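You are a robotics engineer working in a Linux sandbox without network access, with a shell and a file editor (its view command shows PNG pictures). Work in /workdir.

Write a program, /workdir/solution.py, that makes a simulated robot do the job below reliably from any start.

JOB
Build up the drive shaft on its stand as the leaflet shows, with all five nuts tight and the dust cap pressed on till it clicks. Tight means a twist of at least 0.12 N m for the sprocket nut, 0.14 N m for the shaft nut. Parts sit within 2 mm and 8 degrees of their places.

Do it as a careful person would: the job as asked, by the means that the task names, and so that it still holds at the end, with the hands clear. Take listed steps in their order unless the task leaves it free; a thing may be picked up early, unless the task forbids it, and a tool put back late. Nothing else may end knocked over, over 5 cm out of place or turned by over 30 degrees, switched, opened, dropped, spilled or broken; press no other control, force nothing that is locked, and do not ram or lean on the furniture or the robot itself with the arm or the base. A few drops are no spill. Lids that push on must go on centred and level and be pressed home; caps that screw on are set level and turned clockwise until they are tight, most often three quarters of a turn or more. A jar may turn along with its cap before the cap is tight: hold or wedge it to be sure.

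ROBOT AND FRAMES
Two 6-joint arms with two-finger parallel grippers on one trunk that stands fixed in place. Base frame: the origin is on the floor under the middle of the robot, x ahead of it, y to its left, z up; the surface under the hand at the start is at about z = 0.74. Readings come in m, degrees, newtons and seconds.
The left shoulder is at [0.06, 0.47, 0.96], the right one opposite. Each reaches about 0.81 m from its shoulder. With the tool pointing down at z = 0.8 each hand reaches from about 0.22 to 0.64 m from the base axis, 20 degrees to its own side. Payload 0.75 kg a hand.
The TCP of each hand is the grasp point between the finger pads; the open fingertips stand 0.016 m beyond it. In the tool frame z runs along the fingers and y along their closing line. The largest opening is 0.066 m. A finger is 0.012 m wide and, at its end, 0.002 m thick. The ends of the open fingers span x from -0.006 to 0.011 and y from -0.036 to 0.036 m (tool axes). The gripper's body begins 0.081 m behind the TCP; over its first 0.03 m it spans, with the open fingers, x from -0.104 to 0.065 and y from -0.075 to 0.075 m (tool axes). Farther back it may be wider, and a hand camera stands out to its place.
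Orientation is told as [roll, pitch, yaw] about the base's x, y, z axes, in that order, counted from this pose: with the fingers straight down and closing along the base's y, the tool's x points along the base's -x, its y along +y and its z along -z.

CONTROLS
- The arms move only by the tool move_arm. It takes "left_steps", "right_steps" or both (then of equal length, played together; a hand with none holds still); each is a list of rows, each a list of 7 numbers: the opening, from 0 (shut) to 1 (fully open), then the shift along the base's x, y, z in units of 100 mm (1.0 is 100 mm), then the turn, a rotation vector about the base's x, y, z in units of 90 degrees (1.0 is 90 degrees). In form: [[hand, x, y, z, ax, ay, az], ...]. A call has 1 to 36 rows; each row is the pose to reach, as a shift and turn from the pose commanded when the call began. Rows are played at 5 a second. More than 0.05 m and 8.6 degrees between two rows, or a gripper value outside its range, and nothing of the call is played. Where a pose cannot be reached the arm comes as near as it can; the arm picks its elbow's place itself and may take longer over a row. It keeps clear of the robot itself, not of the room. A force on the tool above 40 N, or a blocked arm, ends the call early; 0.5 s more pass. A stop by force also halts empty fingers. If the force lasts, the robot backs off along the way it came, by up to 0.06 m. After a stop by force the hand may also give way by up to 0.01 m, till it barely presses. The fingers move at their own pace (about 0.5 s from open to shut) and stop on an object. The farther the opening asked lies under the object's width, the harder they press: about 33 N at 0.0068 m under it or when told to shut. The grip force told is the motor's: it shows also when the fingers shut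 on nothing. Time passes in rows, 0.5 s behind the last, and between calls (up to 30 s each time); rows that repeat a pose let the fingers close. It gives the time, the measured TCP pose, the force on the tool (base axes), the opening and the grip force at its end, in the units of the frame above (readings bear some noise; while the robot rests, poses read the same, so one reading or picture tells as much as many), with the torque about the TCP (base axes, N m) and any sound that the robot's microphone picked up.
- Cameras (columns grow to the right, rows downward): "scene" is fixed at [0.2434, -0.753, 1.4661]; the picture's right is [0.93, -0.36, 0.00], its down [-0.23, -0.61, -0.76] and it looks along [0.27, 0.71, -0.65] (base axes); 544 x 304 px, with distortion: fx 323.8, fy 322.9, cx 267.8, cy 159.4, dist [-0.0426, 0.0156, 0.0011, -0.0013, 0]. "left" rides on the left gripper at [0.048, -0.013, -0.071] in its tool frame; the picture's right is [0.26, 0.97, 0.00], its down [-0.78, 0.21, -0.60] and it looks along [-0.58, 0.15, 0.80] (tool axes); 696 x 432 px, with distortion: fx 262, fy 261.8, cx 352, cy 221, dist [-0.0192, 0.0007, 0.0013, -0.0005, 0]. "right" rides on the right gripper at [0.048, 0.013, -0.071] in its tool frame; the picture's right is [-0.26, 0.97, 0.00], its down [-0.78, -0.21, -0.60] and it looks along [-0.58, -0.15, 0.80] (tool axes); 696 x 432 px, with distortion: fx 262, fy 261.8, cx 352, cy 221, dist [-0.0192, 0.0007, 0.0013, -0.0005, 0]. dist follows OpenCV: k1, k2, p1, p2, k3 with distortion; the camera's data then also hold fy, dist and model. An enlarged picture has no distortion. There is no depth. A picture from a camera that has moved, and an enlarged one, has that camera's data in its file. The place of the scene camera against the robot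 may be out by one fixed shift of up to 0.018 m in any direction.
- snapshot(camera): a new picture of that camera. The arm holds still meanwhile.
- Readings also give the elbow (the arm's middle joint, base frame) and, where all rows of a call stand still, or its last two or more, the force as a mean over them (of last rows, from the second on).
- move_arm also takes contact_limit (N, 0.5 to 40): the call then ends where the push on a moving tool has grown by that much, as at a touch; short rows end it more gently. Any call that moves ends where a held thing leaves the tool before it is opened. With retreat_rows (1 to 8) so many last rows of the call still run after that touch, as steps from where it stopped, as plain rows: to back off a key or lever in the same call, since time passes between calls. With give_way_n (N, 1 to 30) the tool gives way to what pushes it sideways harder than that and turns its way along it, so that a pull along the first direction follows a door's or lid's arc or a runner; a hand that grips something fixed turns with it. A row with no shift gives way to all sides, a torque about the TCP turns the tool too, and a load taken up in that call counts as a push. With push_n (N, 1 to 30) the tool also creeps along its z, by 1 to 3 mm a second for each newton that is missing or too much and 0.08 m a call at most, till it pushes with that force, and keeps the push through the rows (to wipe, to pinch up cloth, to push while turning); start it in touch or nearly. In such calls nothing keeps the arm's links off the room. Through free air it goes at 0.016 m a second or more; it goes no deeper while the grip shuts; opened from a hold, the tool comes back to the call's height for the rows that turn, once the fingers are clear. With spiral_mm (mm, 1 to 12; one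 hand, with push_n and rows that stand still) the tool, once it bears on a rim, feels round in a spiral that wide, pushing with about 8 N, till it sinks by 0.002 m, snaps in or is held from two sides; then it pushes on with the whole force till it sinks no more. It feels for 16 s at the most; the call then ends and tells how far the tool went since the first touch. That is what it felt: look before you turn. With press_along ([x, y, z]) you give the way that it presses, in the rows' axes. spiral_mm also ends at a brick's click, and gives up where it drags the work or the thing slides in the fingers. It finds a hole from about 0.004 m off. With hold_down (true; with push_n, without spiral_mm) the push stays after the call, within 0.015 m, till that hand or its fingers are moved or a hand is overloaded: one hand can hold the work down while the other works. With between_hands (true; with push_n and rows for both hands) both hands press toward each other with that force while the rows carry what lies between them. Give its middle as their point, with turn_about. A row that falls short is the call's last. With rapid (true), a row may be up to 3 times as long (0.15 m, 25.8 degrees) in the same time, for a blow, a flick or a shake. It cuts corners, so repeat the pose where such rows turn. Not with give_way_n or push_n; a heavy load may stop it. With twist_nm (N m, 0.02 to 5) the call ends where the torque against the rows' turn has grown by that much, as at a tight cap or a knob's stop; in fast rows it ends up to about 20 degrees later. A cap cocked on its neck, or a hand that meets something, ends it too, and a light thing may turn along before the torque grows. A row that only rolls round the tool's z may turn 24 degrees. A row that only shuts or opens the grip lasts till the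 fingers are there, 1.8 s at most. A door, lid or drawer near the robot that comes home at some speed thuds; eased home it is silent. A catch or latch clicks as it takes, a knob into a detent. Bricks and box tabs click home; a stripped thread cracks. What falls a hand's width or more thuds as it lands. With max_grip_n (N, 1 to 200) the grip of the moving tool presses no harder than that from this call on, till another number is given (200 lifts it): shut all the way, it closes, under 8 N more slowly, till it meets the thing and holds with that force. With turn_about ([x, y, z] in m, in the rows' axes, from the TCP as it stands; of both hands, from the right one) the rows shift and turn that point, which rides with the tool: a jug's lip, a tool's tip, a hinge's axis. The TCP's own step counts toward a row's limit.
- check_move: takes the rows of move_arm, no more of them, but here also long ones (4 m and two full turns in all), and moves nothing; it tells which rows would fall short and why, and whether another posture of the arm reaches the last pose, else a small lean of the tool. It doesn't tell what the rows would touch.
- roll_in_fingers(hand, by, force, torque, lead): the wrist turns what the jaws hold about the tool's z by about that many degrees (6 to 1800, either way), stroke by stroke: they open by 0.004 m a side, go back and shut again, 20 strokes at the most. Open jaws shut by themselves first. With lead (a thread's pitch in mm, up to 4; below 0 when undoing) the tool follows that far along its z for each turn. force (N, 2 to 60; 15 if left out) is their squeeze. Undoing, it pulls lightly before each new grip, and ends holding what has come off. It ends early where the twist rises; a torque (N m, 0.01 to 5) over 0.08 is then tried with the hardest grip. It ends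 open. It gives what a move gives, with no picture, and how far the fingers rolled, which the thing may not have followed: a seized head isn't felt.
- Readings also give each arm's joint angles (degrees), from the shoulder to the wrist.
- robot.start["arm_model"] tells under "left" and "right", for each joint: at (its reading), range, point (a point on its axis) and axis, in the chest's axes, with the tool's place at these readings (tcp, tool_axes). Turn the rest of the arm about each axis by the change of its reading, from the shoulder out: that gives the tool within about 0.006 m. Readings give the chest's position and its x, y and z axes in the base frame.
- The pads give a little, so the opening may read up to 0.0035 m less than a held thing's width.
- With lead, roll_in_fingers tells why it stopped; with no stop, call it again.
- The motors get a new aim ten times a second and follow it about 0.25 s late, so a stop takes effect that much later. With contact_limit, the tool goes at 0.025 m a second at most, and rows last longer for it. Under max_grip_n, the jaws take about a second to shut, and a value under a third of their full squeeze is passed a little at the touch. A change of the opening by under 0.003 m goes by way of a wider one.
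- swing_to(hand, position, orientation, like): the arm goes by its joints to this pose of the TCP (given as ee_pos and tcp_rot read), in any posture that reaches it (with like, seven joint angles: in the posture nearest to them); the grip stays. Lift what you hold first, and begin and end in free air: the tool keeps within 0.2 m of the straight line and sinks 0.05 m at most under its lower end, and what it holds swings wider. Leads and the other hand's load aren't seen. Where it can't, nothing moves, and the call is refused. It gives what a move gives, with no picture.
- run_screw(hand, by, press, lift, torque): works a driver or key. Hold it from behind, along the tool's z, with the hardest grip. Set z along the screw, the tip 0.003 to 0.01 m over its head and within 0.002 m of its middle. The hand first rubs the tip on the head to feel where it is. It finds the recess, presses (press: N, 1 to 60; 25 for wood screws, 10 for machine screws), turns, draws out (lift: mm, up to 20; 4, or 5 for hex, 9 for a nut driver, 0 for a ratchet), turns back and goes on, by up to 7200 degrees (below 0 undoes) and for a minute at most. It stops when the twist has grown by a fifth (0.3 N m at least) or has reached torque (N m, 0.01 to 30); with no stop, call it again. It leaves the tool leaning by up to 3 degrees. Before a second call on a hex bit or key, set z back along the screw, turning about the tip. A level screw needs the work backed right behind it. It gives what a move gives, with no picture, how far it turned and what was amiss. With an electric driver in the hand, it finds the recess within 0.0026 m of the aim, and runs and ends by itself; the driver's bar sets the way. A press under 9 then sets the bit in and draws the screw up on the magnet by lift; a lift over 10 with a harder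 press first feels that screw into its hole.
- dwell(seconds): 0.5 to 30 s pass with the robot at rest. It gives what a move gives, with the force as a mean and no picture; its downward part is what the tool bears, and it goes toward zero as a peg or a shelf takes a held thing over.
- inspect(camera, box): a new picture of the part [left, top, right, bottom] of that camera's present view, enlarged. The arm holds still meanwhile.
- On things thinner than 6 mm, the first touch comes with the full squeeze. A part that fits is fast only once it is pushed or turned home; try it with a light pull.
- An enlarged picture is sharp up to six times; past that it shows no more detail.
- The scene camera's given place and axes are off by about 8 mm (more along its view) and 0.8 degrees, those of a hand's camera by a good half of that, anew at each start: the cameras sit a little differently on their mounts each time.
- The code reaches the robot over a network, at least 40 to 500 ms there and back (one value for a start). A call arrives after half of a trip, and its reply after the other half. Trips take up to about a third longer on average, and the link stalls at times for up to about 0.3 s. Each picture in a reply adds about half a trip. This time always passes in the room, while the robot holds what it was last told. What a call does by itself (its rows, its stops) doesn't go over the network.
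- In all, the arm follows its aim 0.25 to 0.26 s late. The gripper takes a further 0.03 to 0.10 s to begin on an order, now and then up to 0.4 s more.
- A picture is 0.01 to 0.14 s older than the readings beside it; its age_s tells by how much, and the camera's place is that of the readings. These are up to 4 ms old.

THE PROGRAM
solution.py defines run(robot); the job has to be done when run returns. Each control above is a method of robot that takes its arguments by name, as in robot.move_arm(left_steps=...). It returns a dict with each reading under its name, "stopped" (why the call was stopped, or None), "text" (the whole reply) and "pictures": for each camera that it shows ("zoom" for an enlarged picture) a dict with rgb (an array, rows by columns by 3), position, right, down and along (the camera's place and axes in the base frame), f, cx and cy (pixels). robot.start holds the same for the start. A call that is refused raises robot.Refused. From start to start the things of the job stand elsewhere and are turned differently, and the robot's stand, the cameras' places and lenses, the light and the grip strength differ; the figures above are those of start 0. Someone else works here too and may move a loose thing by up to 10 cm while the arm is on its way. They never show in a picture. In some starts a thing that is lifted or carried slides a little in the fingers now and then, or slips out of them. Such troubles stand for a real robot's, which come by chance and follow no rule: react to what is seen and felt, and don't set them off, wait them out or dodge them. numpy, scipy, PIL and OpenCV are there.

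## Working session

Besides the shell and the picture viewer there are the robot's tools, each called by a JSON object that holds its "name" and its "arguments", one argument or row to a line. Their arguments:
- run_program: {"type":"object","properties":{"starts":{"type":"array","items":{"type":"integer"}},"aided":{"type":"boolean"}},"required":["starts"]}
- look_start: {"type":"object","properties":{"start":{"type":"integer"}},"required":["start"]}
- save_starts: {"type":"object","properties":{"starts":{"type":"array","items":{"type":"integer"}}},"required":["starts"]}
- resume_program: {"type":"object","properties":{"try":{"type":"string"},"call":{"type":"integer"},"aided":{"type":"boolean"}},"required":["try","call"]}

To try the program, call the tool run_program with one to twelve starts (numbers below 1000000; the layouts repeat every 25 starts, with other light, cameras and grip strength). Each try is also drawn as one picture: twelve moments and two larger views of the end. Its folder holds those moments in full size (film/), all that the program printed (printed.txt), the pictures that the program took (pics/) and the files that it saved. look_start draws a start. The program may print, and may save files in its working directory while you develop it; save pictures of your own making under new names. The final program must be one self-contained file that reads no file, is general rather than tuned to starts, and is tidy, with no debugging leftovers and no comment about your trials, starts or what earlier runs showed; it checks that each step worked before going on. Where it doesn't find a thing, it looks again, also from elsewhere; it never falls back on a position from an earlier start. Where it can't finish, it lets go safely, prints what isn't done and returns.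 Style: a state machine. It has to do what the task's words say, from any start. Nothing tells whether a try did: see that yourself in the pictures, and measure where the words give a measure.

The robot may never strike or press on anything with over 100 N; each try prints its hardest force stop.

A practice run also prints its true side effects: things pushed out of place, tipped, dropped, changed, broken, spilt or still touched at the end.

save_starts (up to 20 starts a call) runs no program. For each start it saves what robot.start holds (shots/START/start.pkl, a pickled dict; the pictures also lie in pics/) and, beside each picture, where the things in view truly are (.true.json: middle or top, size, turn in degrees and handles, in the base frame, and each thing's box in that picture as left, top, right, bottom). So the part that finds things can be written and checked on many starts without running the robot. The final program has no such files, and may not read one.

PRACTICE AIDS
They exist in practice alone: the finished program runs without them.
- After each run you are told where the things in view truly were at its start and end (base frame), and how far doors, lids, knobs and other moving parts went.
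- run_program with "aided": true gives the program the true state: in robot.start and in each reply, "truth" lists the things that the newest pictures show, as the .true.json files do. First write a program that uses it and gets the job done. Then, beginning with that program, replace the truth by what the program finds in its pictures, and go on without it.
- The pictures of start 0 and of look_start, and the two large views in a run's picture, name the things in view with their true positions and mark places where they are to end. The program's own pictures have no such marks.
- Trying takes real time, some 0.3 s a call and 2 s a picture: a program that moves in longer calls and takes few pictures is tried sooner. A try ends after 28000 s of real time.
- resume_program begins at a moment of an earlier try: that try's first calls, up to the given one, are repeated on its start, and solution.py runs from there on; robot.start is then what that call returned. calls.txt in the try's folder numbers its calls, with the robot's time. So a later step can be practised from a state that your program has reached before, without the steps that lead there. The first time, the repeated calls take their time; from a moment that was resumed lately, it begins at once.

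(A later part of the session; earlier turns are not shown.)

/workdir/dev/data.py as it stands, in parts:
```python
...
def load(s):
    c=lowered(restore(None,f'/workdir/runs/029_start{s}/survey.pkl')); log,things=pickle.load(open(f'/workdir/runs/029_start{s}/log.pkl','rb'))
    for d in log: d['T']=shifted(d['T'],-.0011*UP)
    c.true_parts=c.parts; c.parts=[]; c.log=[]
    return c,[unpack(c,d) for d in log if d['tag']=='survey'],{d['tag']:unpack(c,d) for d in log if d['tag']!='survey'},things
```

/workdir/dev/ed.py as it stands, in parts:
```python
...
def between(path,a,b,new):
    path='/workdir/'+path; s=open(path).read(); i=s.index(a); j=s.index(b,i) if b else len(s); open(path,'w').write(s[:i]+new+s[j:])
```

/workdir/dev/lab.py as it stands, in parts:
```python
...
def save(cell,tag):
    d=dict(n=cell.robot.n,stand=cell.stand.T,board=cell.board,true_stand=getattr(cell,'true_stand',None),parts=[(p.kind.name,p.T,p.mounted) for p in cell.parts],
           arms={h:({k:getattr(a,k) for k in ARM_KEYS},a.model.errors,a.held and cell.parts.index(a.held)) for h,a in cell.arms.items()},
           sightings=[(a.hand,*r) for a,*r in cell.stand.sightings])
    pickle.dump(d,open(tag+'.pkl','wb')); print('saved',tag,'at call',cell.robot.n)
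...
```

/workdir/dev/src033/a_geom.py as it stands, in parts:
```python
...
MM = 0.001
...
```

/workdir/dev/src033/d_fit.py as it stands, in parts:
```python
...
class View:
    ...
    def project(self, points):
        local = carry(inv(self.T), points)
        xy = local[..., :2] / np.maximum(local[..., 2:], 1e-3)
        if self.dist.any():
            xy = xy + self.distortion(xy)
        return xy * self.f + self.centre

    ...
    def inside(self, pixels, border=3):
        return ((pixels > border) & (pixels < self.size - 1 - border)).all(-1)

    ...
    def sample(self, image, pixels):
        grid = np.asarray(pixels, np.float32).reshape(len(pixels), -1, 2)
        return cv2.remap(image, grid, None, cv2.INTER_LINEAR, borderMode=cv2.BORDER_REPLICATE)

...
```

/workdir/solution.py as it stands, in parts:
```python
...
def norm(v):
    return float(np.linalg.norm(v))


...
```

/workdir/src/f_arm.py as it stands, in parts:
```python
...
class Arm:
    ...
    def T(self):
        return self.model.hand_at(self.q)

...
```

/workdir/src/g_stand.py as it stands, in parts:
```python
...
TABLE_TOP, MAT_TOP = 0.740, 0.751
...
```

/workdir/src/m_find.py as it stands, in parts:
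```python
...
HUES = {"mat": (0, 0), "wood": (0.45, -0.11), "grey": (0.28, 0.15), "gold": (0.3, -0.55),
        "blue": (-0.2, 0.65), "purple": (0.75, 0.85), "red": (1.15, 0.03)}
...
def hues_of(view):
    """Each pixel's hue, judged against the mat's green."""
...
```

```bash
cd /workdir; ls runs/041_start135/pics | head -30 | tr '\n' ' '; head -20 runs/041_start135/calls.txt | tr '\n' ';'; python3 - <<'E'
from PIL import Image
import glob,os
base='/workdir/runs/041_start135'
P=[p for p in sorted(glob.glob(base+'/pics/*.png'),key=lambda p:int(os.path.basename(p).split('_')[0])) if p.endswith('left.png')]
print(P[:6])
M=Image.new('RGB',(1392,864))
for k,p in enumerate(P[1:5]): M.paste(Image.open(p).convert('RGB'),(k%2*696,k//2*432))
M.save('/tmp/m.png')
E
```

```text
000_left.json 000_left.png 000_right.json 000_right.png 000_scene.json 000_scene.png 003_zoom.json 003_zoom.png 008_zoom.json 008_zoom.png 012_left.json 012_left.png 015_left.json 015_left.png 017_left.json 017_left.png 019_left.json 019_left.png 022_left.json 022_left.png 024_left.json 024_left.png 026_left.json 026_left.png 029_left.json 029_left.png 031_left.json 031_left.png 033_left.json 033_left.png 1 2.4 s move_arm;2 3.6 s move_arm;3 3.8 s inspect;4 5.2 s move_arm;5 8.5 s move_arm;6 9.7 s move_arm;7 9.8 s inspect;8 11.3 s move_arm;9 14.5 s move_arm;10 14.6 s snapshot;11 16.4 s move_arm;12 16.5 s snapshot;13 18.3 s move_arm;14 18.4 s snapshot;15 20.1 s move_arm;16 20.2 s snapshot;17 21.6 s move_arm;18 21.7 s snapshot;19 23.5 s move_arm;20 23.7 s snapshot;['/workdir/runs/041_start135/pics/000_left.png', '/workdir/runs/041_start135/pics/012_left.png', '/workdir/runs/041_start135/pics/015_left.png', '/workdir/runs/041_start135/pics/017_left.png', '/workdir/runs/041_start135/pics/019_left.png', '/workdir/runs/041_start135/pics/022_left.png']
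```

View /tmp/m.png

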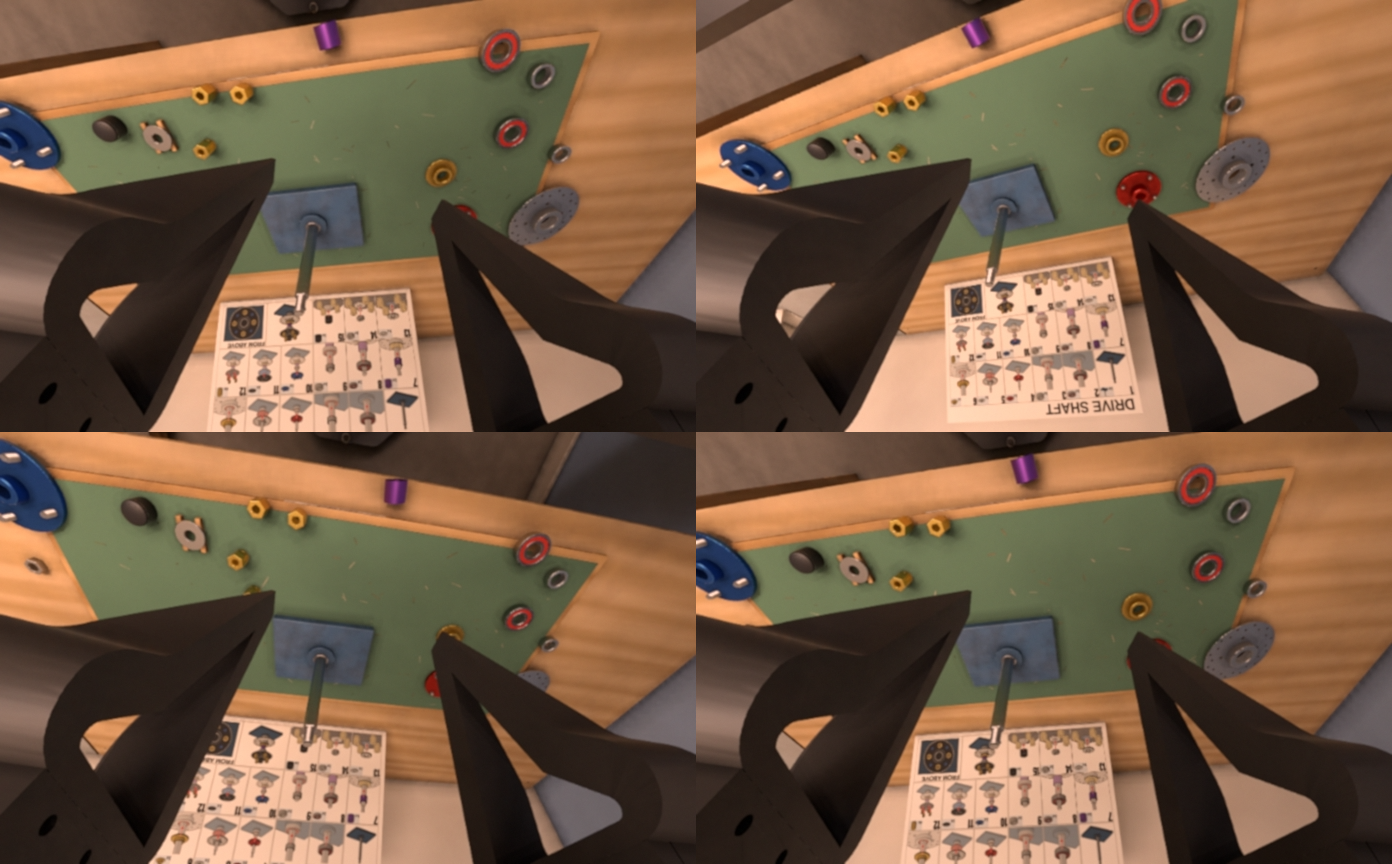

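```bash
cd /workdir; cp solution.py dev/solution_041.py; cat > /tmp/c.py <<'E'
import numpy as np,cv2,glob,os
from PIL import Image
for base in sorted(glob.glob('/workdir/runs/041_start*'))+sorted(glob.glob('/workdir/runs/039_start1[2-7]')):
    p=[p for p in sorted(glob.glob(base+'/pics/0*_left.png'))][1]
    l=np.log(cv2.GaussianBlur(np.array(Image.open(p).convert('RGB')).astype(np.float32),(0,0),.8)+8); t=l[...,::2]-l[...,1:2]
    old=t[(t[...,0]<-.13)&(t[...,1]<-.04)]; new=t[(t.sum(2)<-.28)&(t[...,0]<0)&(t[...,1]<0)]
    u=t-np.median(new,0); bl=u[(u[...,1]>.3)&(u[...,0]<.15)]
    print(base[-8:],len(old),np.median(old,0).round(2),len(new),np.median(new,0).round(2),'blue',len(bl),np.median(bl,0).round(2))
    if base.endswith('135'): print('  plate',u[200,340].round(2),u[235,290].round(2),'wood',u[100,650].round(2),'disc',u[200,560].round(2),'hub',u[150,35].round(2),'purple',u[36,326].round(2),'red',u[40,510].round(2),'gold',u[90,250].round(2))
base='/workdir/runs/041_start39'; calls=[l.split()[-1] for l in open(base+'/calls.txt')]
P=[p for p in sorted(glob.glob(base+'/pics/*.png'),key=lambda p:int(os.path.basename(p).split('_')[0])) if not os.path.basename(p).startswith('000')]
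N=[k+1 for k,c in enumerate(calls) if c in('inspect','snapshot')]
import json
L=[]
for n,p in zip(N,P):
    d=json.load(open(p[:-4]+'.json')); e=np.array(d['position']); v=np.array([.645,.269,.752])-e
    if np.linalg.norm(v)<.17: L.append(p); print(n,p[-14:],np.linalg.norm(v).round(3),d['position'])
print(len(calls),[ (n) for n in N if n>330][:12])
M=Image.new('RGB',(1392,432*((len(L)+1)//2)))
for k,p in enumerate(L): M.paste(Image.open(p).convert('RGB').resize((696,432)).rotate(180),(k%2*696,k//2*432))
M.save('/tmp/m.png')
E
python3 /tmp/c.py
```

```text
start125 56376 [-0.31 -0.19] 57275 [-0.31 -0.19] blue 7232 [0.02 0.41]
start127 52707 [-0.22 -0.24] 54510 [-0.22 -0.24] blue 8051 [0.04 0.4 ]
start130 51800 [-0.28 -0.18] 52430 [-0.28 -0.18] blue 9791 [0.02 0.41]
start132 40850 [-0.31 -0.17] 41788 [-0.31 -0.17] blue 6734 [0.01 0.42]
start133 45997 [-0.3 -0.2] 46977 [-0.3 -0.2] blue 6928 [0.01 0.42]
start135 18 [-0.18 -0.1 ] 54485 [-0.06 -0.32] blue 9417 [0.01 0.43]
  plate [-0.04  0.45] [-0.    0.44] wood [ 0.44 -0.1 ] disc [0.16 0.35] hub [-0.14  0.74] purple [0.78 0.95] red [0.93 0.22] gold [ 0.5  -0.74]
_start24 53106 [-0.2  -0.24] 55230 [-0.2  -0.24] blue 8621 [0.03 0.41]
_start37 42175 [-0.22 -0.2 ] 43275 [-0.22 -0.2 ] blue 6988 [0.01 0.42]
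_start39 54110 [-0.35 -0.15] 55107 [-0.35 -0.15] blue 9476 [0.01 0.41]
_start41 26383 [-0.25 -0.26] 27432 [-0.25 -0.26] blue 11550 [0.13 0.37]
_start47 37027 [-0.28 -0.22] 38060 [-0.28 -0.22] blue 13702 [0.12 0.36]
_start48 66433 [-0.26 -0.23] 68244 [-0.26 -0.23] blue 8105 [0.02 0.41]
_start12 42300 [-0.29 -0.17] 42990 [-0.29 -0.17] blue 7283 [0.02 0.42]
_start13 59571 [-0.29 -0.21] 60840 [-0.29 -0.21] blue 12759 [0.06 0.37]
_start14 53672 [-0.28 -0.18] 54571 [-0.28 -0.18] blue 9229 [-0.    0.41]
_start15 47375 [-0.27 -0.19] 48402 [-0.27 -0.19] blue 10832 [0.13 0.35]
_start16 25766 [-0.29 -0.19] 26336 [-0.29 -0.19] blue 10636 [0.13 0.37]
_start17 59580 [-0.24 -0.24] 61135 [-0.24 -0.24] blue 9266 [0.01 0.42]
600 [331, 333, 334, 348, 350, 356, 358, 359, 372, 374, 381, 383]
Traceback (most recent call last):
    fh = fp.fileno()
         ^^^^^^^^^
AttributeError: '_idat' object has no attribute 'fileno'

During handling of the above exception, another exception occurred:

Traceback (most recent call last):
  File "/tmp/c.py", line 21, in <module>
    M.save('/tmp/m.png')
    ~~~~~~^^^^^^^^^^^^^^
ValueError: cannot write empty image
```

View /tmp/m.png

View /workdir/runs/041_start41/film.png

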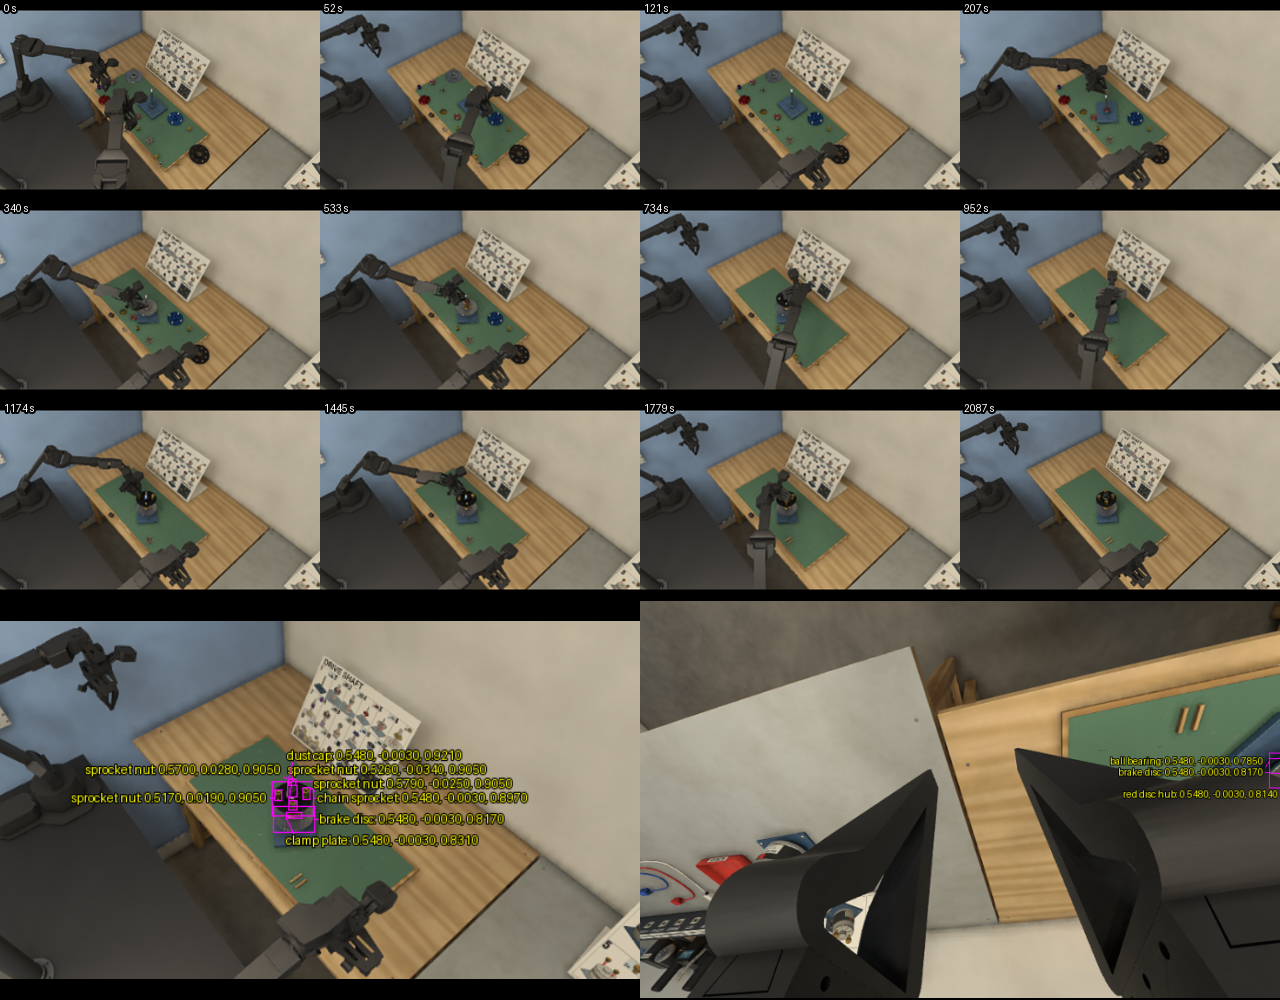

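```bash
cd /workdir; grep -n "def hues_of" -A32 src/m_find.py; grep -n "def spot_plate" -A50 src/g_stand.py; grep -n "def draw_stand_nearer" -A60 src/q_pull.py
```

```text
13:def hues_of(view):
14-    """Each pixel's hue, judged against the mat's green."""
15-    light = np.log(cv2.GaussianBlur(view.rgb.astype(np.float32), (0, 0), 0.8) + 8)
16-    tint = light[..., ::2] - light[..., 1:2]
17-    green = tint[(tint[..., 0] < -0.13) & (tint[..., 1] < -0.04)]
18-    tint -= np.median(green, 0) if len(green) > 2000 else (-0.27, -0.19)
19-    return np.argmin([((tint - np.float32(hue)) ** 2).sum(2) for hue in HUES.values()], 0).astype(np.uint8)
20-
21-
22-def unexplained(cell, view, hues):
23-    """The hues, but UNSEEN on known things, and where grey may be the floor or the leaflet."""
24-    def enlarged(mask):
25-        mask = cv2.dilate(mask.reshape(pixels.shape[:2]).astype(np.uint8), np.ones((3, 3)))
26-        return cv2.resize(mask, tuple(view.size), interpolation=cv2.INTER_NEAREST) > 0
27-
28-    pixels = np.dstack(np.meshgrid(*(np.arange(1.5, size, 4) for size in view.size)))
29-    places = view.on_level(pixels, TABLE_TOP).reshape(-1, 3)
30-    x, y, _ = carry(inv(cell.board), places).T
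31-    beyond = enlarged((x < TABLE_EDGE) | (x > LEAFLET_FOOT) & (np.abs(y) < 0.34))
32-    known = enlarged(~in_sight(places, view.T[:3, 3], cell.scenery() + view.fingers))
33-    return np.where(known | beyond & (hues == list(HUES).index("grey")), UNSEEN, hues)
34-
35-
36-def share_of_hue(views, maps, points, hue):
37-    """For each row of points, the share of their sightings that show this hue."""
38-    hits, sightings = np.zeros(len(points)), np.zeros(len(points))
39-    for view, hues in zip(views, maps):
40-        near = view.inside(view.project(points[:, 0]), -60)
41-        pixels = view.project(points[near])
42-        column, row = np.moveaxis(np.clip(pixels.round().astype(int), 0, view.size - 1), -1, 0)
43-        seen = np.where(view.inside(pixels), hues[row, column], UNSEEN)
44-        hits[near] += (seen == list(HUES).index(hue)).sum(1)
45-        sightings[near] += (seen != UNSEEN).sum(1)
20:def spot_plate(view, spins=(0,)):
21-    """The pose, with one of these turns, in which the plate best covers a blue patch on the green mat."""
22-    cell = 4 * MM
23-    colours, shown, places = plan_view(view, (0.25, -0.35), (0.8, 0.4), MAT_TOP + 16 * MM, cell)
24-    red, green, blue = np.moveaxis(colours, -1, 0)
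25-    marks = (shown & (blue > 1.12 * green) & (blue > 1.45 * red)) - 0.5 * (shown & (green > 1.1 * np.maximum(red, blue)))
26-    offsets, best = np.dstack(np.mgrid[-35:36, -35:36]) * cell, (-math.inf, None)
27-    for spin in np.array(spins) * DEG:
28-        beyond = (np.abs(offsets @ turn_z(spin)[:2, :2]) - [0.06, 0.075]).max(2)
29-        inner, outer = beyond < 0, beyond < 0.03
30-        score = cv2.GaussianBlur(cv2.filter2D(marks, -1, 1.5 * inner / inner.sum() - outer / outer.sum()), (0, 0), 1.5)
31-        if score.max() > best[0]:
32-            best = score.max(), pose(turn_z(spin), [*places[np.unravel_index(score.argmax(), score.shape)][:2], MAT_TOP])
33-    return best[1]
34-
35-
36-class Stand:
37-    """The stand's pose (its foot on the mat), and the hands' poses as sighted against it."""
38-
39-    def __init__(self, arms):
40-        self.arms, self.T, self.sightings = arms, None, []
41-
42-    def point(self, height):
43-        return self.T[:3, 3] + height * UP
44-
45-    def sight(self, view, doubt, guess=None):
46-        """Fits the view to the stand; doubt is how far off the stand may appear. Tells whether it was seen."""
47-        stand, hand = self.T if guess is None else guess, view.frame.T
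48-        centre = stand[:3, 3] + 0.03 * UP
49-        results = []
50-        for spin in (0, -1, 1) if doubt > 10 * MM else (0,):
51-            frame = Frame(pose(stand[:3, :3], centre), doubt, doubt / 0.25)
52-            frame.T = nudged(frame.T, np.array([0, 0, 0, 0, 0, spin * doubt / 0.25]))
53-            bodies = plate, shaft = [Body(shape, frame, pose(None, -0.03 * UP)) for shape in (PLATE, SHAFT)]
54-            shaft.matched = False
55-            fit([view], bodies, np.geomspace(max(doubt, 4 * MM), 2 * MM, 5))
56-            shaft.matched = True
57-            fit([view], bodies, np.array([6, 3, 1.5, 0.8, 0.8]) * MM)
58-            results.append((min(agreement([view], body, bodies, 0.4 * MM)[0] for body in (plate, shaft)), frame))
59-        score, frame = max(results, key=lambda result: result[0])
60-        if score > 0.25:
61-            seen = frame.T @ pose(None, -0.03 * UP)
62-            self.T = pose(turn_z(heading(seen[:, 0])), [*seen[:2, 3], MAT_TOP]) if self.T is None else self.T
63-            lever = np.eye(6)
64-            lever[:3, 3:] = -skew(hand[:3, 3] - frame.T[:3, 3])
65-            covariance = 2 * lever @ frame.covariance @ lever.T + np.diag([0.4 * MM] * 3 + [0.1 * DEG] * 3) ** 2
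66-            self.sightings.append((view.arm, view.q, inv(seen) @ hand, np.linalg.inv(np.linalg.cholesky(covariance))))
67-            self.calibrate()
68-        note("sight", view.arm.hand, score)  # dev
69-        return score > 0.25
70-
19:def draw_stand_nearer(cell, arm):
20-    """Takes the bare shaft as low as there is room, and slides the stand toward the arm's shoulder."""
21-    inward, space, wide = unit((shoulder(arm.hand) - cell.board[:3, 3]) * [1, 1, 0]), cell.space(), 36 * MM
22-    pull = (cell.board[:3, 3] + LONGEST_PULL * inward - cell.stand.point(0)) * [1, 1, 0]
23-    if norm(pull) < 8 * MM:
24-        return
25-    options = []
26-    for height, lean in itertools.product(np.arange(40, 91, 5) * MM, np.arange(45, 71, 5) * DEG):
27-        hand = hand_pose(cell.stand.point(height) - 5 * MM * inward, heading(-inward), lean)
28-        way = [hand, shifted(hand, pull + APPROACH * inward)]
29-        options.append((height / (20 * MM) + strain_along(arm, way) + crowding(space, arm, hand, (wide, 22 * MM)), hand))
30-    cost, hand = min(options, key=lambda option: option[0])
31-    if cost == math.inf:
32-        raise Trouble("no hand gets at the shaft")
33-    cell.travel(arm, shifted(hand, APPROACH * inward), wide)
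34-    arm.move(hand)
35-    arm.settle(hand, (1.5, 1.5, 3.0))
36-    arm.set_gap(0.0)
37-    note("shaft", cost, hand[2, 3] - MAT_TOP, math.acos(-hand[2, 2]) / DEG, arm.gap * 1e3, difference(arm.T, hand) * U, arm.force)  # dev
38-    if not 11 * MM < arm.gap < 18 * MM:
39-        raise Trouble("the fingers have missed the shaft")
40-    start, asked, made = arm.T, 0.0, np.zeros(3)
41-    for _ in range(5):
42-        left = norm(pull) - made @ unit(pull)
43-        if left > 2 * MM:
44-            way = [shifted(start, (asked + share * 0.8 * left) * unit(pull)) for share in eased(left / (4 * MM))]
45-            arm.follow([arm.joints_for(T) for T in way], learn=False)
46-            asked, made = asked + 0.8 * left, (arm.T - start)[:3, 3] * [1, 1, 0]
47-            note("pull", asked * 1e3, difference(arm.T, start) * U, arm.force, arm.torque, arm.gap * 1e3)  # dev
48-    arm.move(arm.T, learn=False)
49-    move_stand(cell, made, 0.0, [])
50-    arm.set_gap(wide)
51-    arm.move(shifted(arm.T, APPROACH * inward))
52-    find_stand_again(cell, arm, exactly=True)
```

```bash
cd /workdir; sed -n 1,19p src/g_stand.py; sed -n 1,12p src/m_find.py; grep -n "spot_plate\|LONGEST_PULL\|draw_stand_nearer" src/*.py; sed -n 1,18p src/q_pull.py; grep -n "def plan_view" -A16 src/*.py; cat dev/mk.sh; sed -n 1,12p runs/041_start41/printed.txt; sed -n 1,45p runs/041_start41/calls.txt | cut -c1-230
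```

```text
# ----------------------------------------------------------------------------
# The stand, which also serves as the gauge on which both arms are calibrated
# ----------------------------------------------------------------------------

TABLE_TOP, MAT_TOP = 0.740, 0.751
PLATE, SHAFT = plate_shape(), shaft_shape()


def plan_view(view, low, high, height, cell):
    """The picture laid flat on a level: its colours, which cells it shows, and the cells' places."""
    x, y = np.meshgrid(np.arange(low[0], high[0], cell), np.arange(low[1], high[1], cell), indexing="ij")
    places = np.dstack([x, y, np.full(x.shape, height)])
    pixels = view.project(places)
    ahead = (places - view.T[:3, 3]) @ view.T[:3, 2] > 0.05
    return view.sample(view.rgb, pixels).astype(np.float32), view.inside(pixels) & ahead, places




# ----------------------------------------------------------------------------
# Finding parts: their hues say where to try, their edges say what is there
# ----------------------------------------------------------------------------

HUES = {"mat": (0, 0), "wood": (0.45, -0.11), "grey": (0.28, 0.15), "gold": (0.3, -0.55),
        "blue": (-0.2, 0.65), "purple": (0.75, 0.85), "red": (1.15, 0.03)}
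UNSEEN = len(HUES)
SEEN, RECOGNISED, SURE, WELL_SEEN = 0.32, 0.39, 0.5, 0.55


src/g_stand.py:20:def spot_plate(view, spins=(0,)):
src/i_cell.py:169:        if stand.sight(view, 25 * MM, spot_plate(view)):
src/o_mount.py:82:    spotted = spot_plate(view, range(-60, 61, 6)) @ inv(stand.T)
src/q_pull.py:7:LONGEST_PULL, HARDEST_STROKES = 42 * MM, 8.5
src/q_pull.py:19:def draw_stand_nearer(cell, arm):
src/q_pull.py:22:    pull = (cell.board[:3, 3] + LONGEST_PULL * inward - cell.stand.point(0)) * [1, 1, 0]
src/z_job.py:66:            draw_stand_nearer(self.cell, nearer_arm(self.cell))


# ----------------------------------------------------------------------------
# A stand that is too far off is slid nearer, by less than would put it out of place
# ----------------------------------------------------------------------------

LONGEST_PULL, HARDEST_STROKES = 42 * MM, 8.5


def nearer_arm(cell):
    return min(cell.arms.values(), key=lambda arm: norm(cell.board[:3, 3] - shoulder(arm.hand)))


def nuts_within_reach(cell):
    seats = [Seat(cell, *step) for step in LEAFLET if step[0] is SPROCKET_NUT]
    return all(plan_strokes(cell, Part(SPROCKET_NUT, seat.T), seat.final)[0] < HARDEST_STROKES for seat in seats)


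src/g_stand.py:11:def plan_view(view, low, high, height, cell):
src/g_stand.py-12-    """The picture laid flat on a level: its colours, which cells it shows, and the cells' places."""
src/g_stand.py-13-    x, y = np.meshgrid(np.arange(low[0], high[0], cell), np.arange(low[1], high[1], cell), indexing="ij")
src/g_stand.py-14-    places = np.dstack([x, y, np.full(x.shape, height)])
src/g_stand.py-15-    pixels = view.project(places)
src/g_stand.py-16-    ahead = (places - view.T[:3, 3]) @ view.T[:3, 2] > 0.05
src/g_stand.py-17-    return view.sample(view.rgb, pixels).astype(np.float32), view.inside(pixels) & ahead, places
src/g_stand.py-18-
src/g_stand.py-19-
src/g_stand.py-20-def spot_plate(view, spins=(0,)):
src/g_stand.py-21-    """The pose, with one of these turns, in which the plate best covers a blue patch on the green mat."""
src/g_stand.py-22-    cell = 4 * MM
src/g_stand.py-23-    colours, shown, places = plan_view(view, (0.25, -0.35), (0.8, 0.4), MAT_TOP + 16 * MM, cell)
src/g_stand.py-24-    red, green, blue = np.moveaxis(colours, -1, 0)
src/g_stand.py-25-    marks = (shown & (blue > 1.12 * green) & (blue > 1.45 * red)) - 0.5 * (shown & (green > 1.1 * np.maximum(red, blue)))
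src/g_stand.py-26-    offsets, best = np.dstack(np.mgrid[-35:36, -35:36]) * cell, (-math.inf, None)
src/g_stand.py-27-    for spin in np.array(spins) * DEG:
#!/bin/sh
# dev/mk.sh [extra files]: with extras a dev build, without them the final program
cd /workdir
if [ $# -gt 0 ]; then cat src/[a-z]_*.py "$@" > solution.py; else cat src/[a-z]_*.py | grep -v '# dev$' > solution.py; fi
python3 -m py_compile solution.py
Step 1: the ball bearing is in its place.
Step 2: the short spacer is in its place.
Step 3: the red disc hub is in its place.
Step 4: the brake disc is in its place.
Step 5: the clamp plate is in its place.
Step 6: the long spacer is in its place.
Step 7: the ball bearing is not where it was.
Step 7: the ball bearing is in its place.
Step 8: the short spacer is in its place.
Step 9: the blue sprocket hub is in its place.
Step 10: the chain sprocket is in its place.
Step 11: the sprocket nut is tight.
1 2.8 s move_arm
2 4.1 s move_arm
3 4.2 s inspect
4 5.7 s move_arm
5 8.4 s move_arm
6 9.6 s move_arm
7 9.8 s inspect
8 11.3 s move_arm
9 14.5 s move_arm
10 14.7 s snapshot
11 17.6 s move_arm
12 17.8 s inspect
13 20.1 s move_arm
14 20.3 s inspect
15 24.9 s move_arm
16 25.1 s inspect
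17 28.9 s move_arm
18 29.1 s inspect
19 32.6 s move_arm
20 32.8 s inspect
21 37.7 s move_arm
22 40.9 s move_arm
23 41.1 s snapshot
24 44.2 s move_arm
25 44.4 s inspect
26 47.0 s move_arm
27 47.1 s inspect
28 51.8 s move_arm
29 52.0 s inspect
30 56.6 s move_arm
31 56.8 s inspect
32 60.4 s move_arm
33 60.5 s inspect
34 65.7 s move_arm
35 67.9 s move_arm
36 68.0 s inspect
37 70.2 s move_arm
38 70.3 s inspect
39 72.8 s move_arm
40 72.9 s inspect
41 74.7 s move_arm
42 74.8 s inspect
43 77.4 s move_arm
44 77.5 s inspect
45 79.7 s move_arm
```

```bash
cd /workdir; cat dev/t21.py | head -50; grep -n "1\.[0-9]* \* \(green\|red\|blue\)" src/*.py; ls runs/041_start41/film
```

```text
exec(open('/workdir/dev/env.py').read())
def pic_at(run,s,n):
    base=f'/workdir/runs/{run}_start{s}'; calls=[l.split()[-1] for l in open(base+'/calls.txt')]
    pics=[p for p in sorted(glob.glob(base+'/pics/*.png'),key=lambda p:int(os.path.basename(p).split('_')[0])) if not os.path.basename(p).startswith('000')]
    p=pics[sum(c in('inspect','snapshot') for c in calls[:n])-1]; d=json.load(open(p[:-4]+'.json')); d['rgb']=np.array(Image.open(p).convert('RGB')); return d
def view_from(arm,pic,q0):
    arm.q=q0.copy(); told=read_camera(pic)@inv(arm.told_mount)
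    q=ArmModel(arm.hand).joints_for(told); arm.q=q if q is not None else q0; arm.refine(told)
    v=View(pic,Frame(arm.T),arm.mount); v.arm,v.q,v.fingers=arm,arm.q,arm.fingers(v.frame); return v
if __name__=='__main__':
    j=job_at('033',75,323,'screw'); cell=j.cell; print(cell.stand.T[:3,3]*1e3, Dev.true_stand*1e3)
    for n in (411,413,415,417,419):
        v=view_from(j.arm,pic_at('033',75,n),j.arm.q); t=time.time()
        sp=spot_plate(v,range(-60,61,6)); sc,mv=refit_stand(cell,v)
        print(n,(sp[:3,3]-cell.stand.point(0))*1e3,round(heading(sp[:,0])/DEG),'%.2f'%sc,(carry(mv,cell.stand.point(0))-cell.stand.point(0))*1e3,'%.1f'%(heading(mv[:,0])/DEG),'%.1fs'%(time.time()-t))
    for s in range(75,87):
        calls=[l.split()[-1] for l in open(f'/workdir/runs/033_start{s}/calls.txt')]; j=job_at('033',s,200); out=[]
        for n in [k+1 for k,c in enumerate(calls) if c=='snapshot'][:2]:
            pic=pic_at('033',s,n); hand='left' if pic['right'] and not out else 'right'; arm=j.cell.arms[hand]; arm.model=ArmModel(hand)
            v=view_from(arm,pic,arm.q); out.append((spot_plate(v)[:2,3]-j.cell.board[:2,3])*1e3)
        print(s,*out)
src/g_stand.py:25:    marks = (shown & (blue > 1.12 * green) & (blue > 1.45 * red)) - 0.5 * (shown & (green > 1.1 * np.maximum(red, blue)))
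00_0s.png
01_52s.png
02_121s.png
03_207s.png
04_340s.png
05_533s.png
06_734s.png
07_952s.png
08_1174s.png
09_1445s.png
10_1779s.png
11_2087s.png
```

```bash
cd /workdir; cp -r src dev/src_041; cat > /tmp/e1.py <<'EOF'
exec(open('/workdir/dev/ed.py').read())
between('src/g_stand.py','def plan_view(view, low, high, height, cell):','    offsets, best = np.dstack', '''def tints_of(view):
    """Each pixel's red and blue against its green, counted from the mat's so that the light's colour drops out."""
    light = np.log(cv2.GaussianBlur(view.rgb.astype(np.float32), (0, 0), 0.8) + 8)
    tints = light[..., ::2] - light[..., 1:2]
    green = tints[(tints.sum(2) < -0.28) & (tints.max(2) < 0)]
    return tints - np.float32(np.median(green, 0) if len(green) > 2000 else (-0.27, -0.19))


def plan_view(view, low, high, height, cell):
    """The picture laid flat on a level: its tints, which cells it shows, and the cells' places."""
    x, y = np.meshgrid(np.arange(low[0], high[0], cell), np.arange(low[1], high[1], cell), indexing="ij")
    places = np.dstack([x, y, np.full(x.shape, height)])
    pixels = view.project(places)
    ahead = (places - view.T[:3, 3]) @ view.T[:3, 2] > 0.05
    return view.sample(tints_of(view), pixels), view.inside(pixels) & ahead, places


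def spot_plate(view, spins=(0,)):
    """The pose, with one of these turns, in which the plate best covers a blue patch on the green mat."""
    cell = 4 * MM
    tints, shown, places = plan_view(view, (0.25, -0.35), (0.8, 0.4), MAT_TOP + 16 * MM, cell)
    red, blue = np.moveaxis(tints, -1, 0)
    marks = (shown & (blue > 0.28) & (blue - red > 0.3)) - 0.5 * (shown & (np.maximum(red, blue) < 0.12))
''')
between('src/m_find.py','def hues_of(view):','def unexplained','''def hues_of(view):
    tints = tints_of(view)
    return np.argmin([((tints - np.float32(hue)) ** 2).sum(2) for hue in HUES.values()], 0).astype(np.uint8)


''')
EOF
cat dev/ed.py; python3 /tmp/e1.py; sed -n 8,42p src/g_stand.py; sed -n 10,22p src/m_find.py; grep -n "def sample" -A8 src/*.py; grep -n "plan_view" src/*.py; sed -n 160,178p src/i_cell.py; cat dev/env.py
```

```text
def sub(path,a,b,n=1):
    path='/workdir/'+path; s=open(path).read(); assert a in s,(path,a); open(path,'w').write(s.replace(a,b,n))
def between(path,a,b,new):
    path='/workdir/'+path; s=open(path).read(); i=s.index(a); j=s.index(b,i) if b else len(s); open(path,'w').write(s[:i]+new+s[j:])
PLATE, SHAFT = plate_shape(), shaft_shape()


def tints_of(view):
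    """Each pixel's red and blue against its green, counted from the mat's so that the light's colour drops out."""
    light = np.log(cv2.GaussianBlur(view.rgb.astype(np.float32), (0, 0), 0.8) + 8)
    tints = light[..., ::2] - light[..., 1:2]
    green = tints[(tints.sum(2) < -0.28) & (tints.max(2) < 0)]
    return tints - np.float32(np.median(green, 0) if len(green) > 2000 else (-0.27, -0.19))


def plan_view(view, low, high, height, cell):
    """The picture laid flat on a level: its tints, which cells it shows, and the cells' places."""
    x, y = np.meshgrid(np.arange(low[0], high[0], cell), np.arange(low[1], high[1], cell), indexing="ij")
    places = np.dstack([x, y, np.full(x.shape, height)])
    pixels = view.project(places)
    ahead = (places - view.T[:3, 3]) @ view.T[:3, 2] > 0.05
    return view.sample(tints_of(view), pixels), view.inside(pixels) & ahead, places


def spot_plate(view, spins=(0,)):
    """The pose, with one of these turns, in which the plate best covers a blue patch on the green mat."""
    cell = 4 * MM
    tints, shown, places = plan_view(view, (0.25, -0.35), (0.8, 0.4), MAT_TOP + 16 * MM, cell)
    red, blue = np.moveaxis(tints, -1, 0)
    marks = (shown & (blue > 0.28) & (blue - red > 0.3)) - 0.5 * (shown & (np.maximum(red, blue) < 0.12))
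    offsets, best = np.dstack(np.mgrid[-35:36, -35:36]) * cell, (-math.inf, None)
    for spin in np.array(spins) * DEG:
        beyond = (np.abs(offsets @ turn_z(spin)[:2, :2]) - [0.06, 0.075]).max(2)
        inner, outer = beyond < 0, beyond < 0.03
        score = cv2.GaussianBlur(cv2.filter2D(marks, -1, 1.5 * inner / inner.sum() - outer / outer.sum()), (0, 0), 1.5)
        if score.max() > best[0]:
            best = score.max(), pose(turn_z(spin), [*places[np.unravel_index(score.argmax(), score.shape)][:2], MAT_TOP])
    return best[1]

SEEN, RECOGNISED, SURE, WELL_SEEN = 0.32, 0.39, 0.5, 0.55


def hues_of(view):
    tints = tints_of(view)
    return np.argmin([((tints - np.float32(hue)) ** 2).sum(2) for hue in HUES.values()], 0).astype(np.uint8)


def unexplained(cell, view, hues):
    """The hues, but UNSEEN on known things, and where grey may be the floor or the leaflet."""
    def enlarged(mask):
        mask = cv2.dilate(mask.reshape(pixels.shape[:2]).astype(np.uint8), np.ones((3, 3)))
        return cv2.resize(mask, tuple(view.size), interpolation=cv2.INTER_NEAREST) > 0
src/d_fit.py:84:    def sample(self, image, pixels):
src/d_fit.py-85-        grid = np.asarray(pixels, np.float32).reshape(len(pixels), -1, 2)
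src/d_fit.py-86-        return cv2.remap(image, grid, None, cv2.INTER_LINEAR, borderMode=cv2.BORDER_REPLICATE)
src/d_fit.py-87-
src/d_fit.py-88-    def tensor(self, blur):
src/d_fit.py-89-        """Products of the colour gradients (xx, xy, yy), in units of the picture's grain."""
src/d_fit.py-90-        if blur not in self.tensors:
src/d_fit.py-91-            image = cv2.GaussianBlur(np.log(self.rgb.astype(np.float32) + 30), (0, 0), blur)
src/d_fit.py-92-            gx, gy = (cv2.Scharr(image, cv2.CV_32F, *order, scale=blur / 32) for order in ((1, 0), (0, 1)))
src/g_stand.py:19:def plan_view(view, low, high, height, cell):
src/g_stand.py:31:    tints, shown, places = plan_view(view, (0.25, -0.35), (0.8, 0.4), MAT_TOP + 16 * MM, cell)
    raise Trouble(f"the {arm.hand} camera does not make out the fingers")


def gauge_arm(cell, arm):
    """Finds the stand with one arm's camera and measures that arm's errors on it."""
    stand = cell.stand
    for outlook in OUTLOOKS:
        arm.follow(arm.sweep([arm.joints_for(own_side(arm, *outlook))]))
        view = arm.look()
        if stand.sight(view, 25 * MM, spot_plate(view)):
            break
    else:
        raise Trouble(f"the {arm.hand} camera does not find the stand")
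    cell.board, count = stand.T, 0
    for azimuth, *rest in GAUGING + [(azimuth + 7, *rest) for azimuth, *rest in GAUGING]:
        if count < len(GAUGING):
            cell.travel(arm, gauging_pose(arm, stand, azimuth, *rest))
            count += stand.sight(arm.look(stand.point(0.07), 0.125), 20 * MM if count < 2 else 8 * MM)
    cell.board = stand.T
import sys,os,glob,pickle,json,re
from PIL import Image
for f in sorted(glob.glob('/workdir/src/[a-z]_*.py')): exec(compile(open(f).read(),f,'exec'))
exec(compile(open('/workdir/dev/wrap.py').read(),'wrap','exec'))
KINDS={s[0].name:s[0] for s in LEAFLET}
QUIET=True
def note(*a):
    if not QUIET: print(' '.join(fmt(x) for x in a))
def show(*a): pass
def states(run,s): return records(f'/workdir/runs/{run}_start{s}/states.pkl')
def job_at(run,s,n,name=None):
    r=[r for r in states(run,s) if r[0]<=n and name in (None,r[1])][-1]; j=unpick(r[4],None); Dev.job=j; Dev.true_stand=r[3]; j.n=r[0]; return j
def log_of(run,s): return [(int(l.split()[0]),l.split()[2],l.strip()) for l in open(f'/workdir/runs/{run}_start{s}/log.txt') if re.match(r'\d+ \d+s ',l)]
def vecs(l): return [np.array(v.split(),float) for v in re.findall(r'\[([-\d. ]+)\]',l)]
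def views_of(run,s): return records(f'/workdir/runs/{run}_start{s}/views.pkl')
def revive(job,d):
    c=job.cell; a=c.arms[d['hand']]; c.stand.T=d['stand']; c.parts=[Part(KINDS[n],T) for n,T,m in d['parts']]
    for p,(n,T,m) in zip(c.parts,d['parts']): p.mounted=m
    for b in c.arms.values(): b.held=None
    a.held=None if d['held'] is None else c.parts[d['held']]; a.hold=d['hold']; a.q=d['q']; a.gap=d['gap']; Dev.truth=d['truth']; p=dict(d['pic'])
    v=View(p,Frame(d['T']),d['mount']) if 'rgb' in p else View(dict(p,rgb=np.array(Image.open(d['path']).convert('RGB'))),Frame(d['T']),d['mount'])
    v.arm,v.q,v.fingers,v.picture=a,d['q'],a.fingers(v.frame),p; return v
def overlay(view,bodies,hiding=(),sc=1):
    im=cv2.resize(view.rgb,None,fx=sc,fy=sc,interpolation=cv2.INTER_AREA); cols=[(255,0,255),(0,255,255),(255,255,0),(0,255,0),(255,128,0)]
    for k,b in enumerate(bodies):
        for p in visible_edges(view,b,[*bodies,*hiding])[1]: cv2.circle(im,tuple(int(round(x)) for x in ((p+0.5)*sc-0.5)*16),13,cols[k%5],-1,cv2.LINE_AA,4)
    return im
def sheet(ims,out='/tmp/m.png',W=1500,labels=None):
    x=y=rh=0;pos=[];w=0
    for i in ims:
        if x+i.shape[1]>W and x>0: x=0;y+=rh;rh=0
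        pos.append((x,y)); x+=i.shape[1]; rh=max(rh,i.shape[0]); w=max(w,x)
    M=np.zeros((y+rh,w,3),np.uint8)
    for k,(i,(x,y)) in enumerate(zip(ims,pos)):
        M[y:y+i.shape[0],x:x+i.shape[1]]=i
        if labels: cv2.putText(M,str(labels[k]),(x+3,y+14),0,0.5,(255,255,0),1,cv2.LINE_AA)
    Image.fromarray(M).save(out)
def views_of(run,s):
    base=f'/workdir/runs/{run}_start{s}'; V=records(base+'/views.pkl'); calls=[l.split()[-1] for l in open(base+'/calls.txt')]
    pics=[p for p in sorted(glob.glob(base+'/pics/*.png'),key=lambda p:int(os.path.basename(p).split('_')[0])) if not os.path.basename(p).startswith('000')]
    for d in V: d['path']=pics[sum(c in('inspect','snapshot') for c in calls[:d['n']])-1-max(0,sum(c in('inspect','snapshot') for c in calls)-len(pics))]
    return V
def view_at(run,s,n,tag=None):
    d=[d for d in views_of(run,s) if d['n']==n and tag in (None,d['tag'])][-1]; j=job_at(run,s,n); return j,d,revive(j,d)
def montage(items,sc=.7,W=1500):
    ims=[];labs=[]
    for run,s,n,tag in items:
        j,d,v=view_at(run,s,n,tag); ims.append(overlay(v,[Body(KINDS[d['kind']].shape,Frame(d['found']))],[],sc)[::-1,::-1].copy()); labs.append(f"{s}/{n} {d['tag']} {d['score']:.2f}")
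    sheet(ims,labels=labs,W=W)
```

```bash
cd /workdir; python3 -c "
from PIL import Image
ims=[Image.open(f'runs/041_start41/film/{n}') for n in ['01_52s.png','02_121s.png','03_207s.png','04_340s.png']]
print(ims[0].size)
w,h=ims[0].size
o=Image.new('RGB',(2*w,2*h))
for i,im in enumerate(ims): o.paste(im,((i%2)*w,(i//2)*h))
o.save('/tmp/f41.png')"; sed -n 45,110p runs/041_start41/calls.txt | awk '{printf "%s:%s:%s ",$1,$2,substr($4,1,4)}'; sed -n 72,125p src/o_mount.py
```

```text
(640, 400)
45:79.7:move 46:79.8:insp 47:81.8:move 48:82.0:insp 49:84.7:move 50:86.6:move 51:86.7:insp 52:88.9:move 53:89.0:insp 54:90.9:move 55:91.0:insp 56:93.4:move 57:93.5:insp 58:96.3:move 59:96.4:insp 60:98.0:move 61:98.1:insp 62:99.8:move 63:100.0:insp 64:121.0:move 65:124.9:move 66:126.6:move 67:127.6:move 68:128.9:move 69:131.9:move 70:133.8:move 71:134.7:move 72:135.5:move 73:137.2:move 74:139.0:move 75:140.9:move 76:141.1:insp 77:146.7:move 78:146.8:insp 79:148.5:move 80:149.5:move 81:150.9:move 82:152.2:move 83:154.0:move 84:154.2:insp 85:161.3:move 86:161.4:insp 87:161.7:insp 88:163.1:move 89:164.2:move 90:165.6:move 91:166.5:move 92:168.5:move 93:170.6:move 94:172.7:move 95:174.5:move 96:176.4:move 97:178.2:move 98:180.3:move 99:182.2:move 100:184.2:move 101:186.3:move 102:188.2:move 103:188.3:insp 104:195.8:move 105:195.9:insp 106:197.8:move 107:199.2:move 108:200.1:move 109:201.3:move 110:203.2:move     view = arm.look(seat.T[:3, 3] + (seat.mouth + 6 * MM * (not seat.hub)) * UP, (50 if seat.hub else 35) * MM)
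    return sight_stack(cell, arm, view, part)


def refit_stand(cell, view):
    """How the stand has moved by this view, and how well the view bears that out."""
    stand, best = cell.stand, (0.0, np.eye(4))
    group = [(PLATE, stand.T, True), (SHAFT, stand.T, False)] \
        + [(part.kind.shape, part.T, False) for part in cell.parts if part.mounted]
    hiding = [Body(part.kind.shape, Frame(part.T), None, False) for part in cell.at_rest() if not part.mounted]
    spotted = spot_plate(view, range(-60, 61, 6)) @ inv(stand.T)
    for start, shift, spins in ((np.eye(4), 2 * MM, (0,)), (np.eye(4), 12 * MM, (0, -10, 10)), (spotted, 8 * MM, (0, -8, 8))):
        score, further = fit_group(view, [(shape, start @ T, matched) for shape, T, matched in group], hiding,
                                   carry(start, stand.point(0)), shift, spins)
        best = max(best, (score, further @ start), key=lambda result: result[0])
    return best


def find_stand_again(cell, arm, exactly=False):
    """Looks at the stand from the side and notes where it is, if it has clearly moved or if that is asked for exactly."""
    stand, space = cell.stand, cell.space()
    for gauging in GAUGING:
        T = gauging_pose(arm, stand, *gauging)
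        q = arm.model.joints_for(T)
        if q is None or min(space.room(arm, q, arm.gap)) < 0.03:
            continue
        cell.travel(arm, T)
        score, moved = refit_stand(cell, arm.look(stand.point(0.07), 0.125))
        shift, spin = (carry(moved, stand.point(0)) - stand.point(0)) * [1, 1, 0], heading(moved[:, 0])
        note("stand again", score, shift * 1e3, spin / DEG)  # dev
        if score > SEEN:
            if exactly or norm(shift) > 3.5 * MM or abs(spin) > 2.5 * DEG:
                move_stand(cell, shift, spin, [part for part in cell.parts if part.mounted])
                stand.T = stand.T @ pose(turn_z(spin))
            return


def biased(arm, hand, inward, aside=0.0):
    """The hand's pose shifted by so many mm. A part that bears outward on the shaft locks as it is pushed down."""
    way = unit((shoulder(arm.hand) - hand[:3, 3]) * [1, 1, 0])
    return shifted(hand, (inward * way + aside * np.cross(UP, way)) * MM)


def bring_over(arm, seat, T):
    """Takes the held part down to just above where its way to T gets narrow."""
    guide = biased(arm, T @ inv(arm.hold), *NUDGES[0][:2])
    for height in (seat.rise, seat.mouth) if seat.rise > seat.mouth + 10 * MM else (seat.mouth,):
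        over = shifted(guide, (height + 4.5 * MM) * UP)
        if not arm.descend(over):
            raise Caught(f"the {seat.kind.name} has struck the shaft")
        note("free", difference(arm.T, over) * U)  # dev
        arm.settle(over, (1.5, 1.5, 2.5))
```

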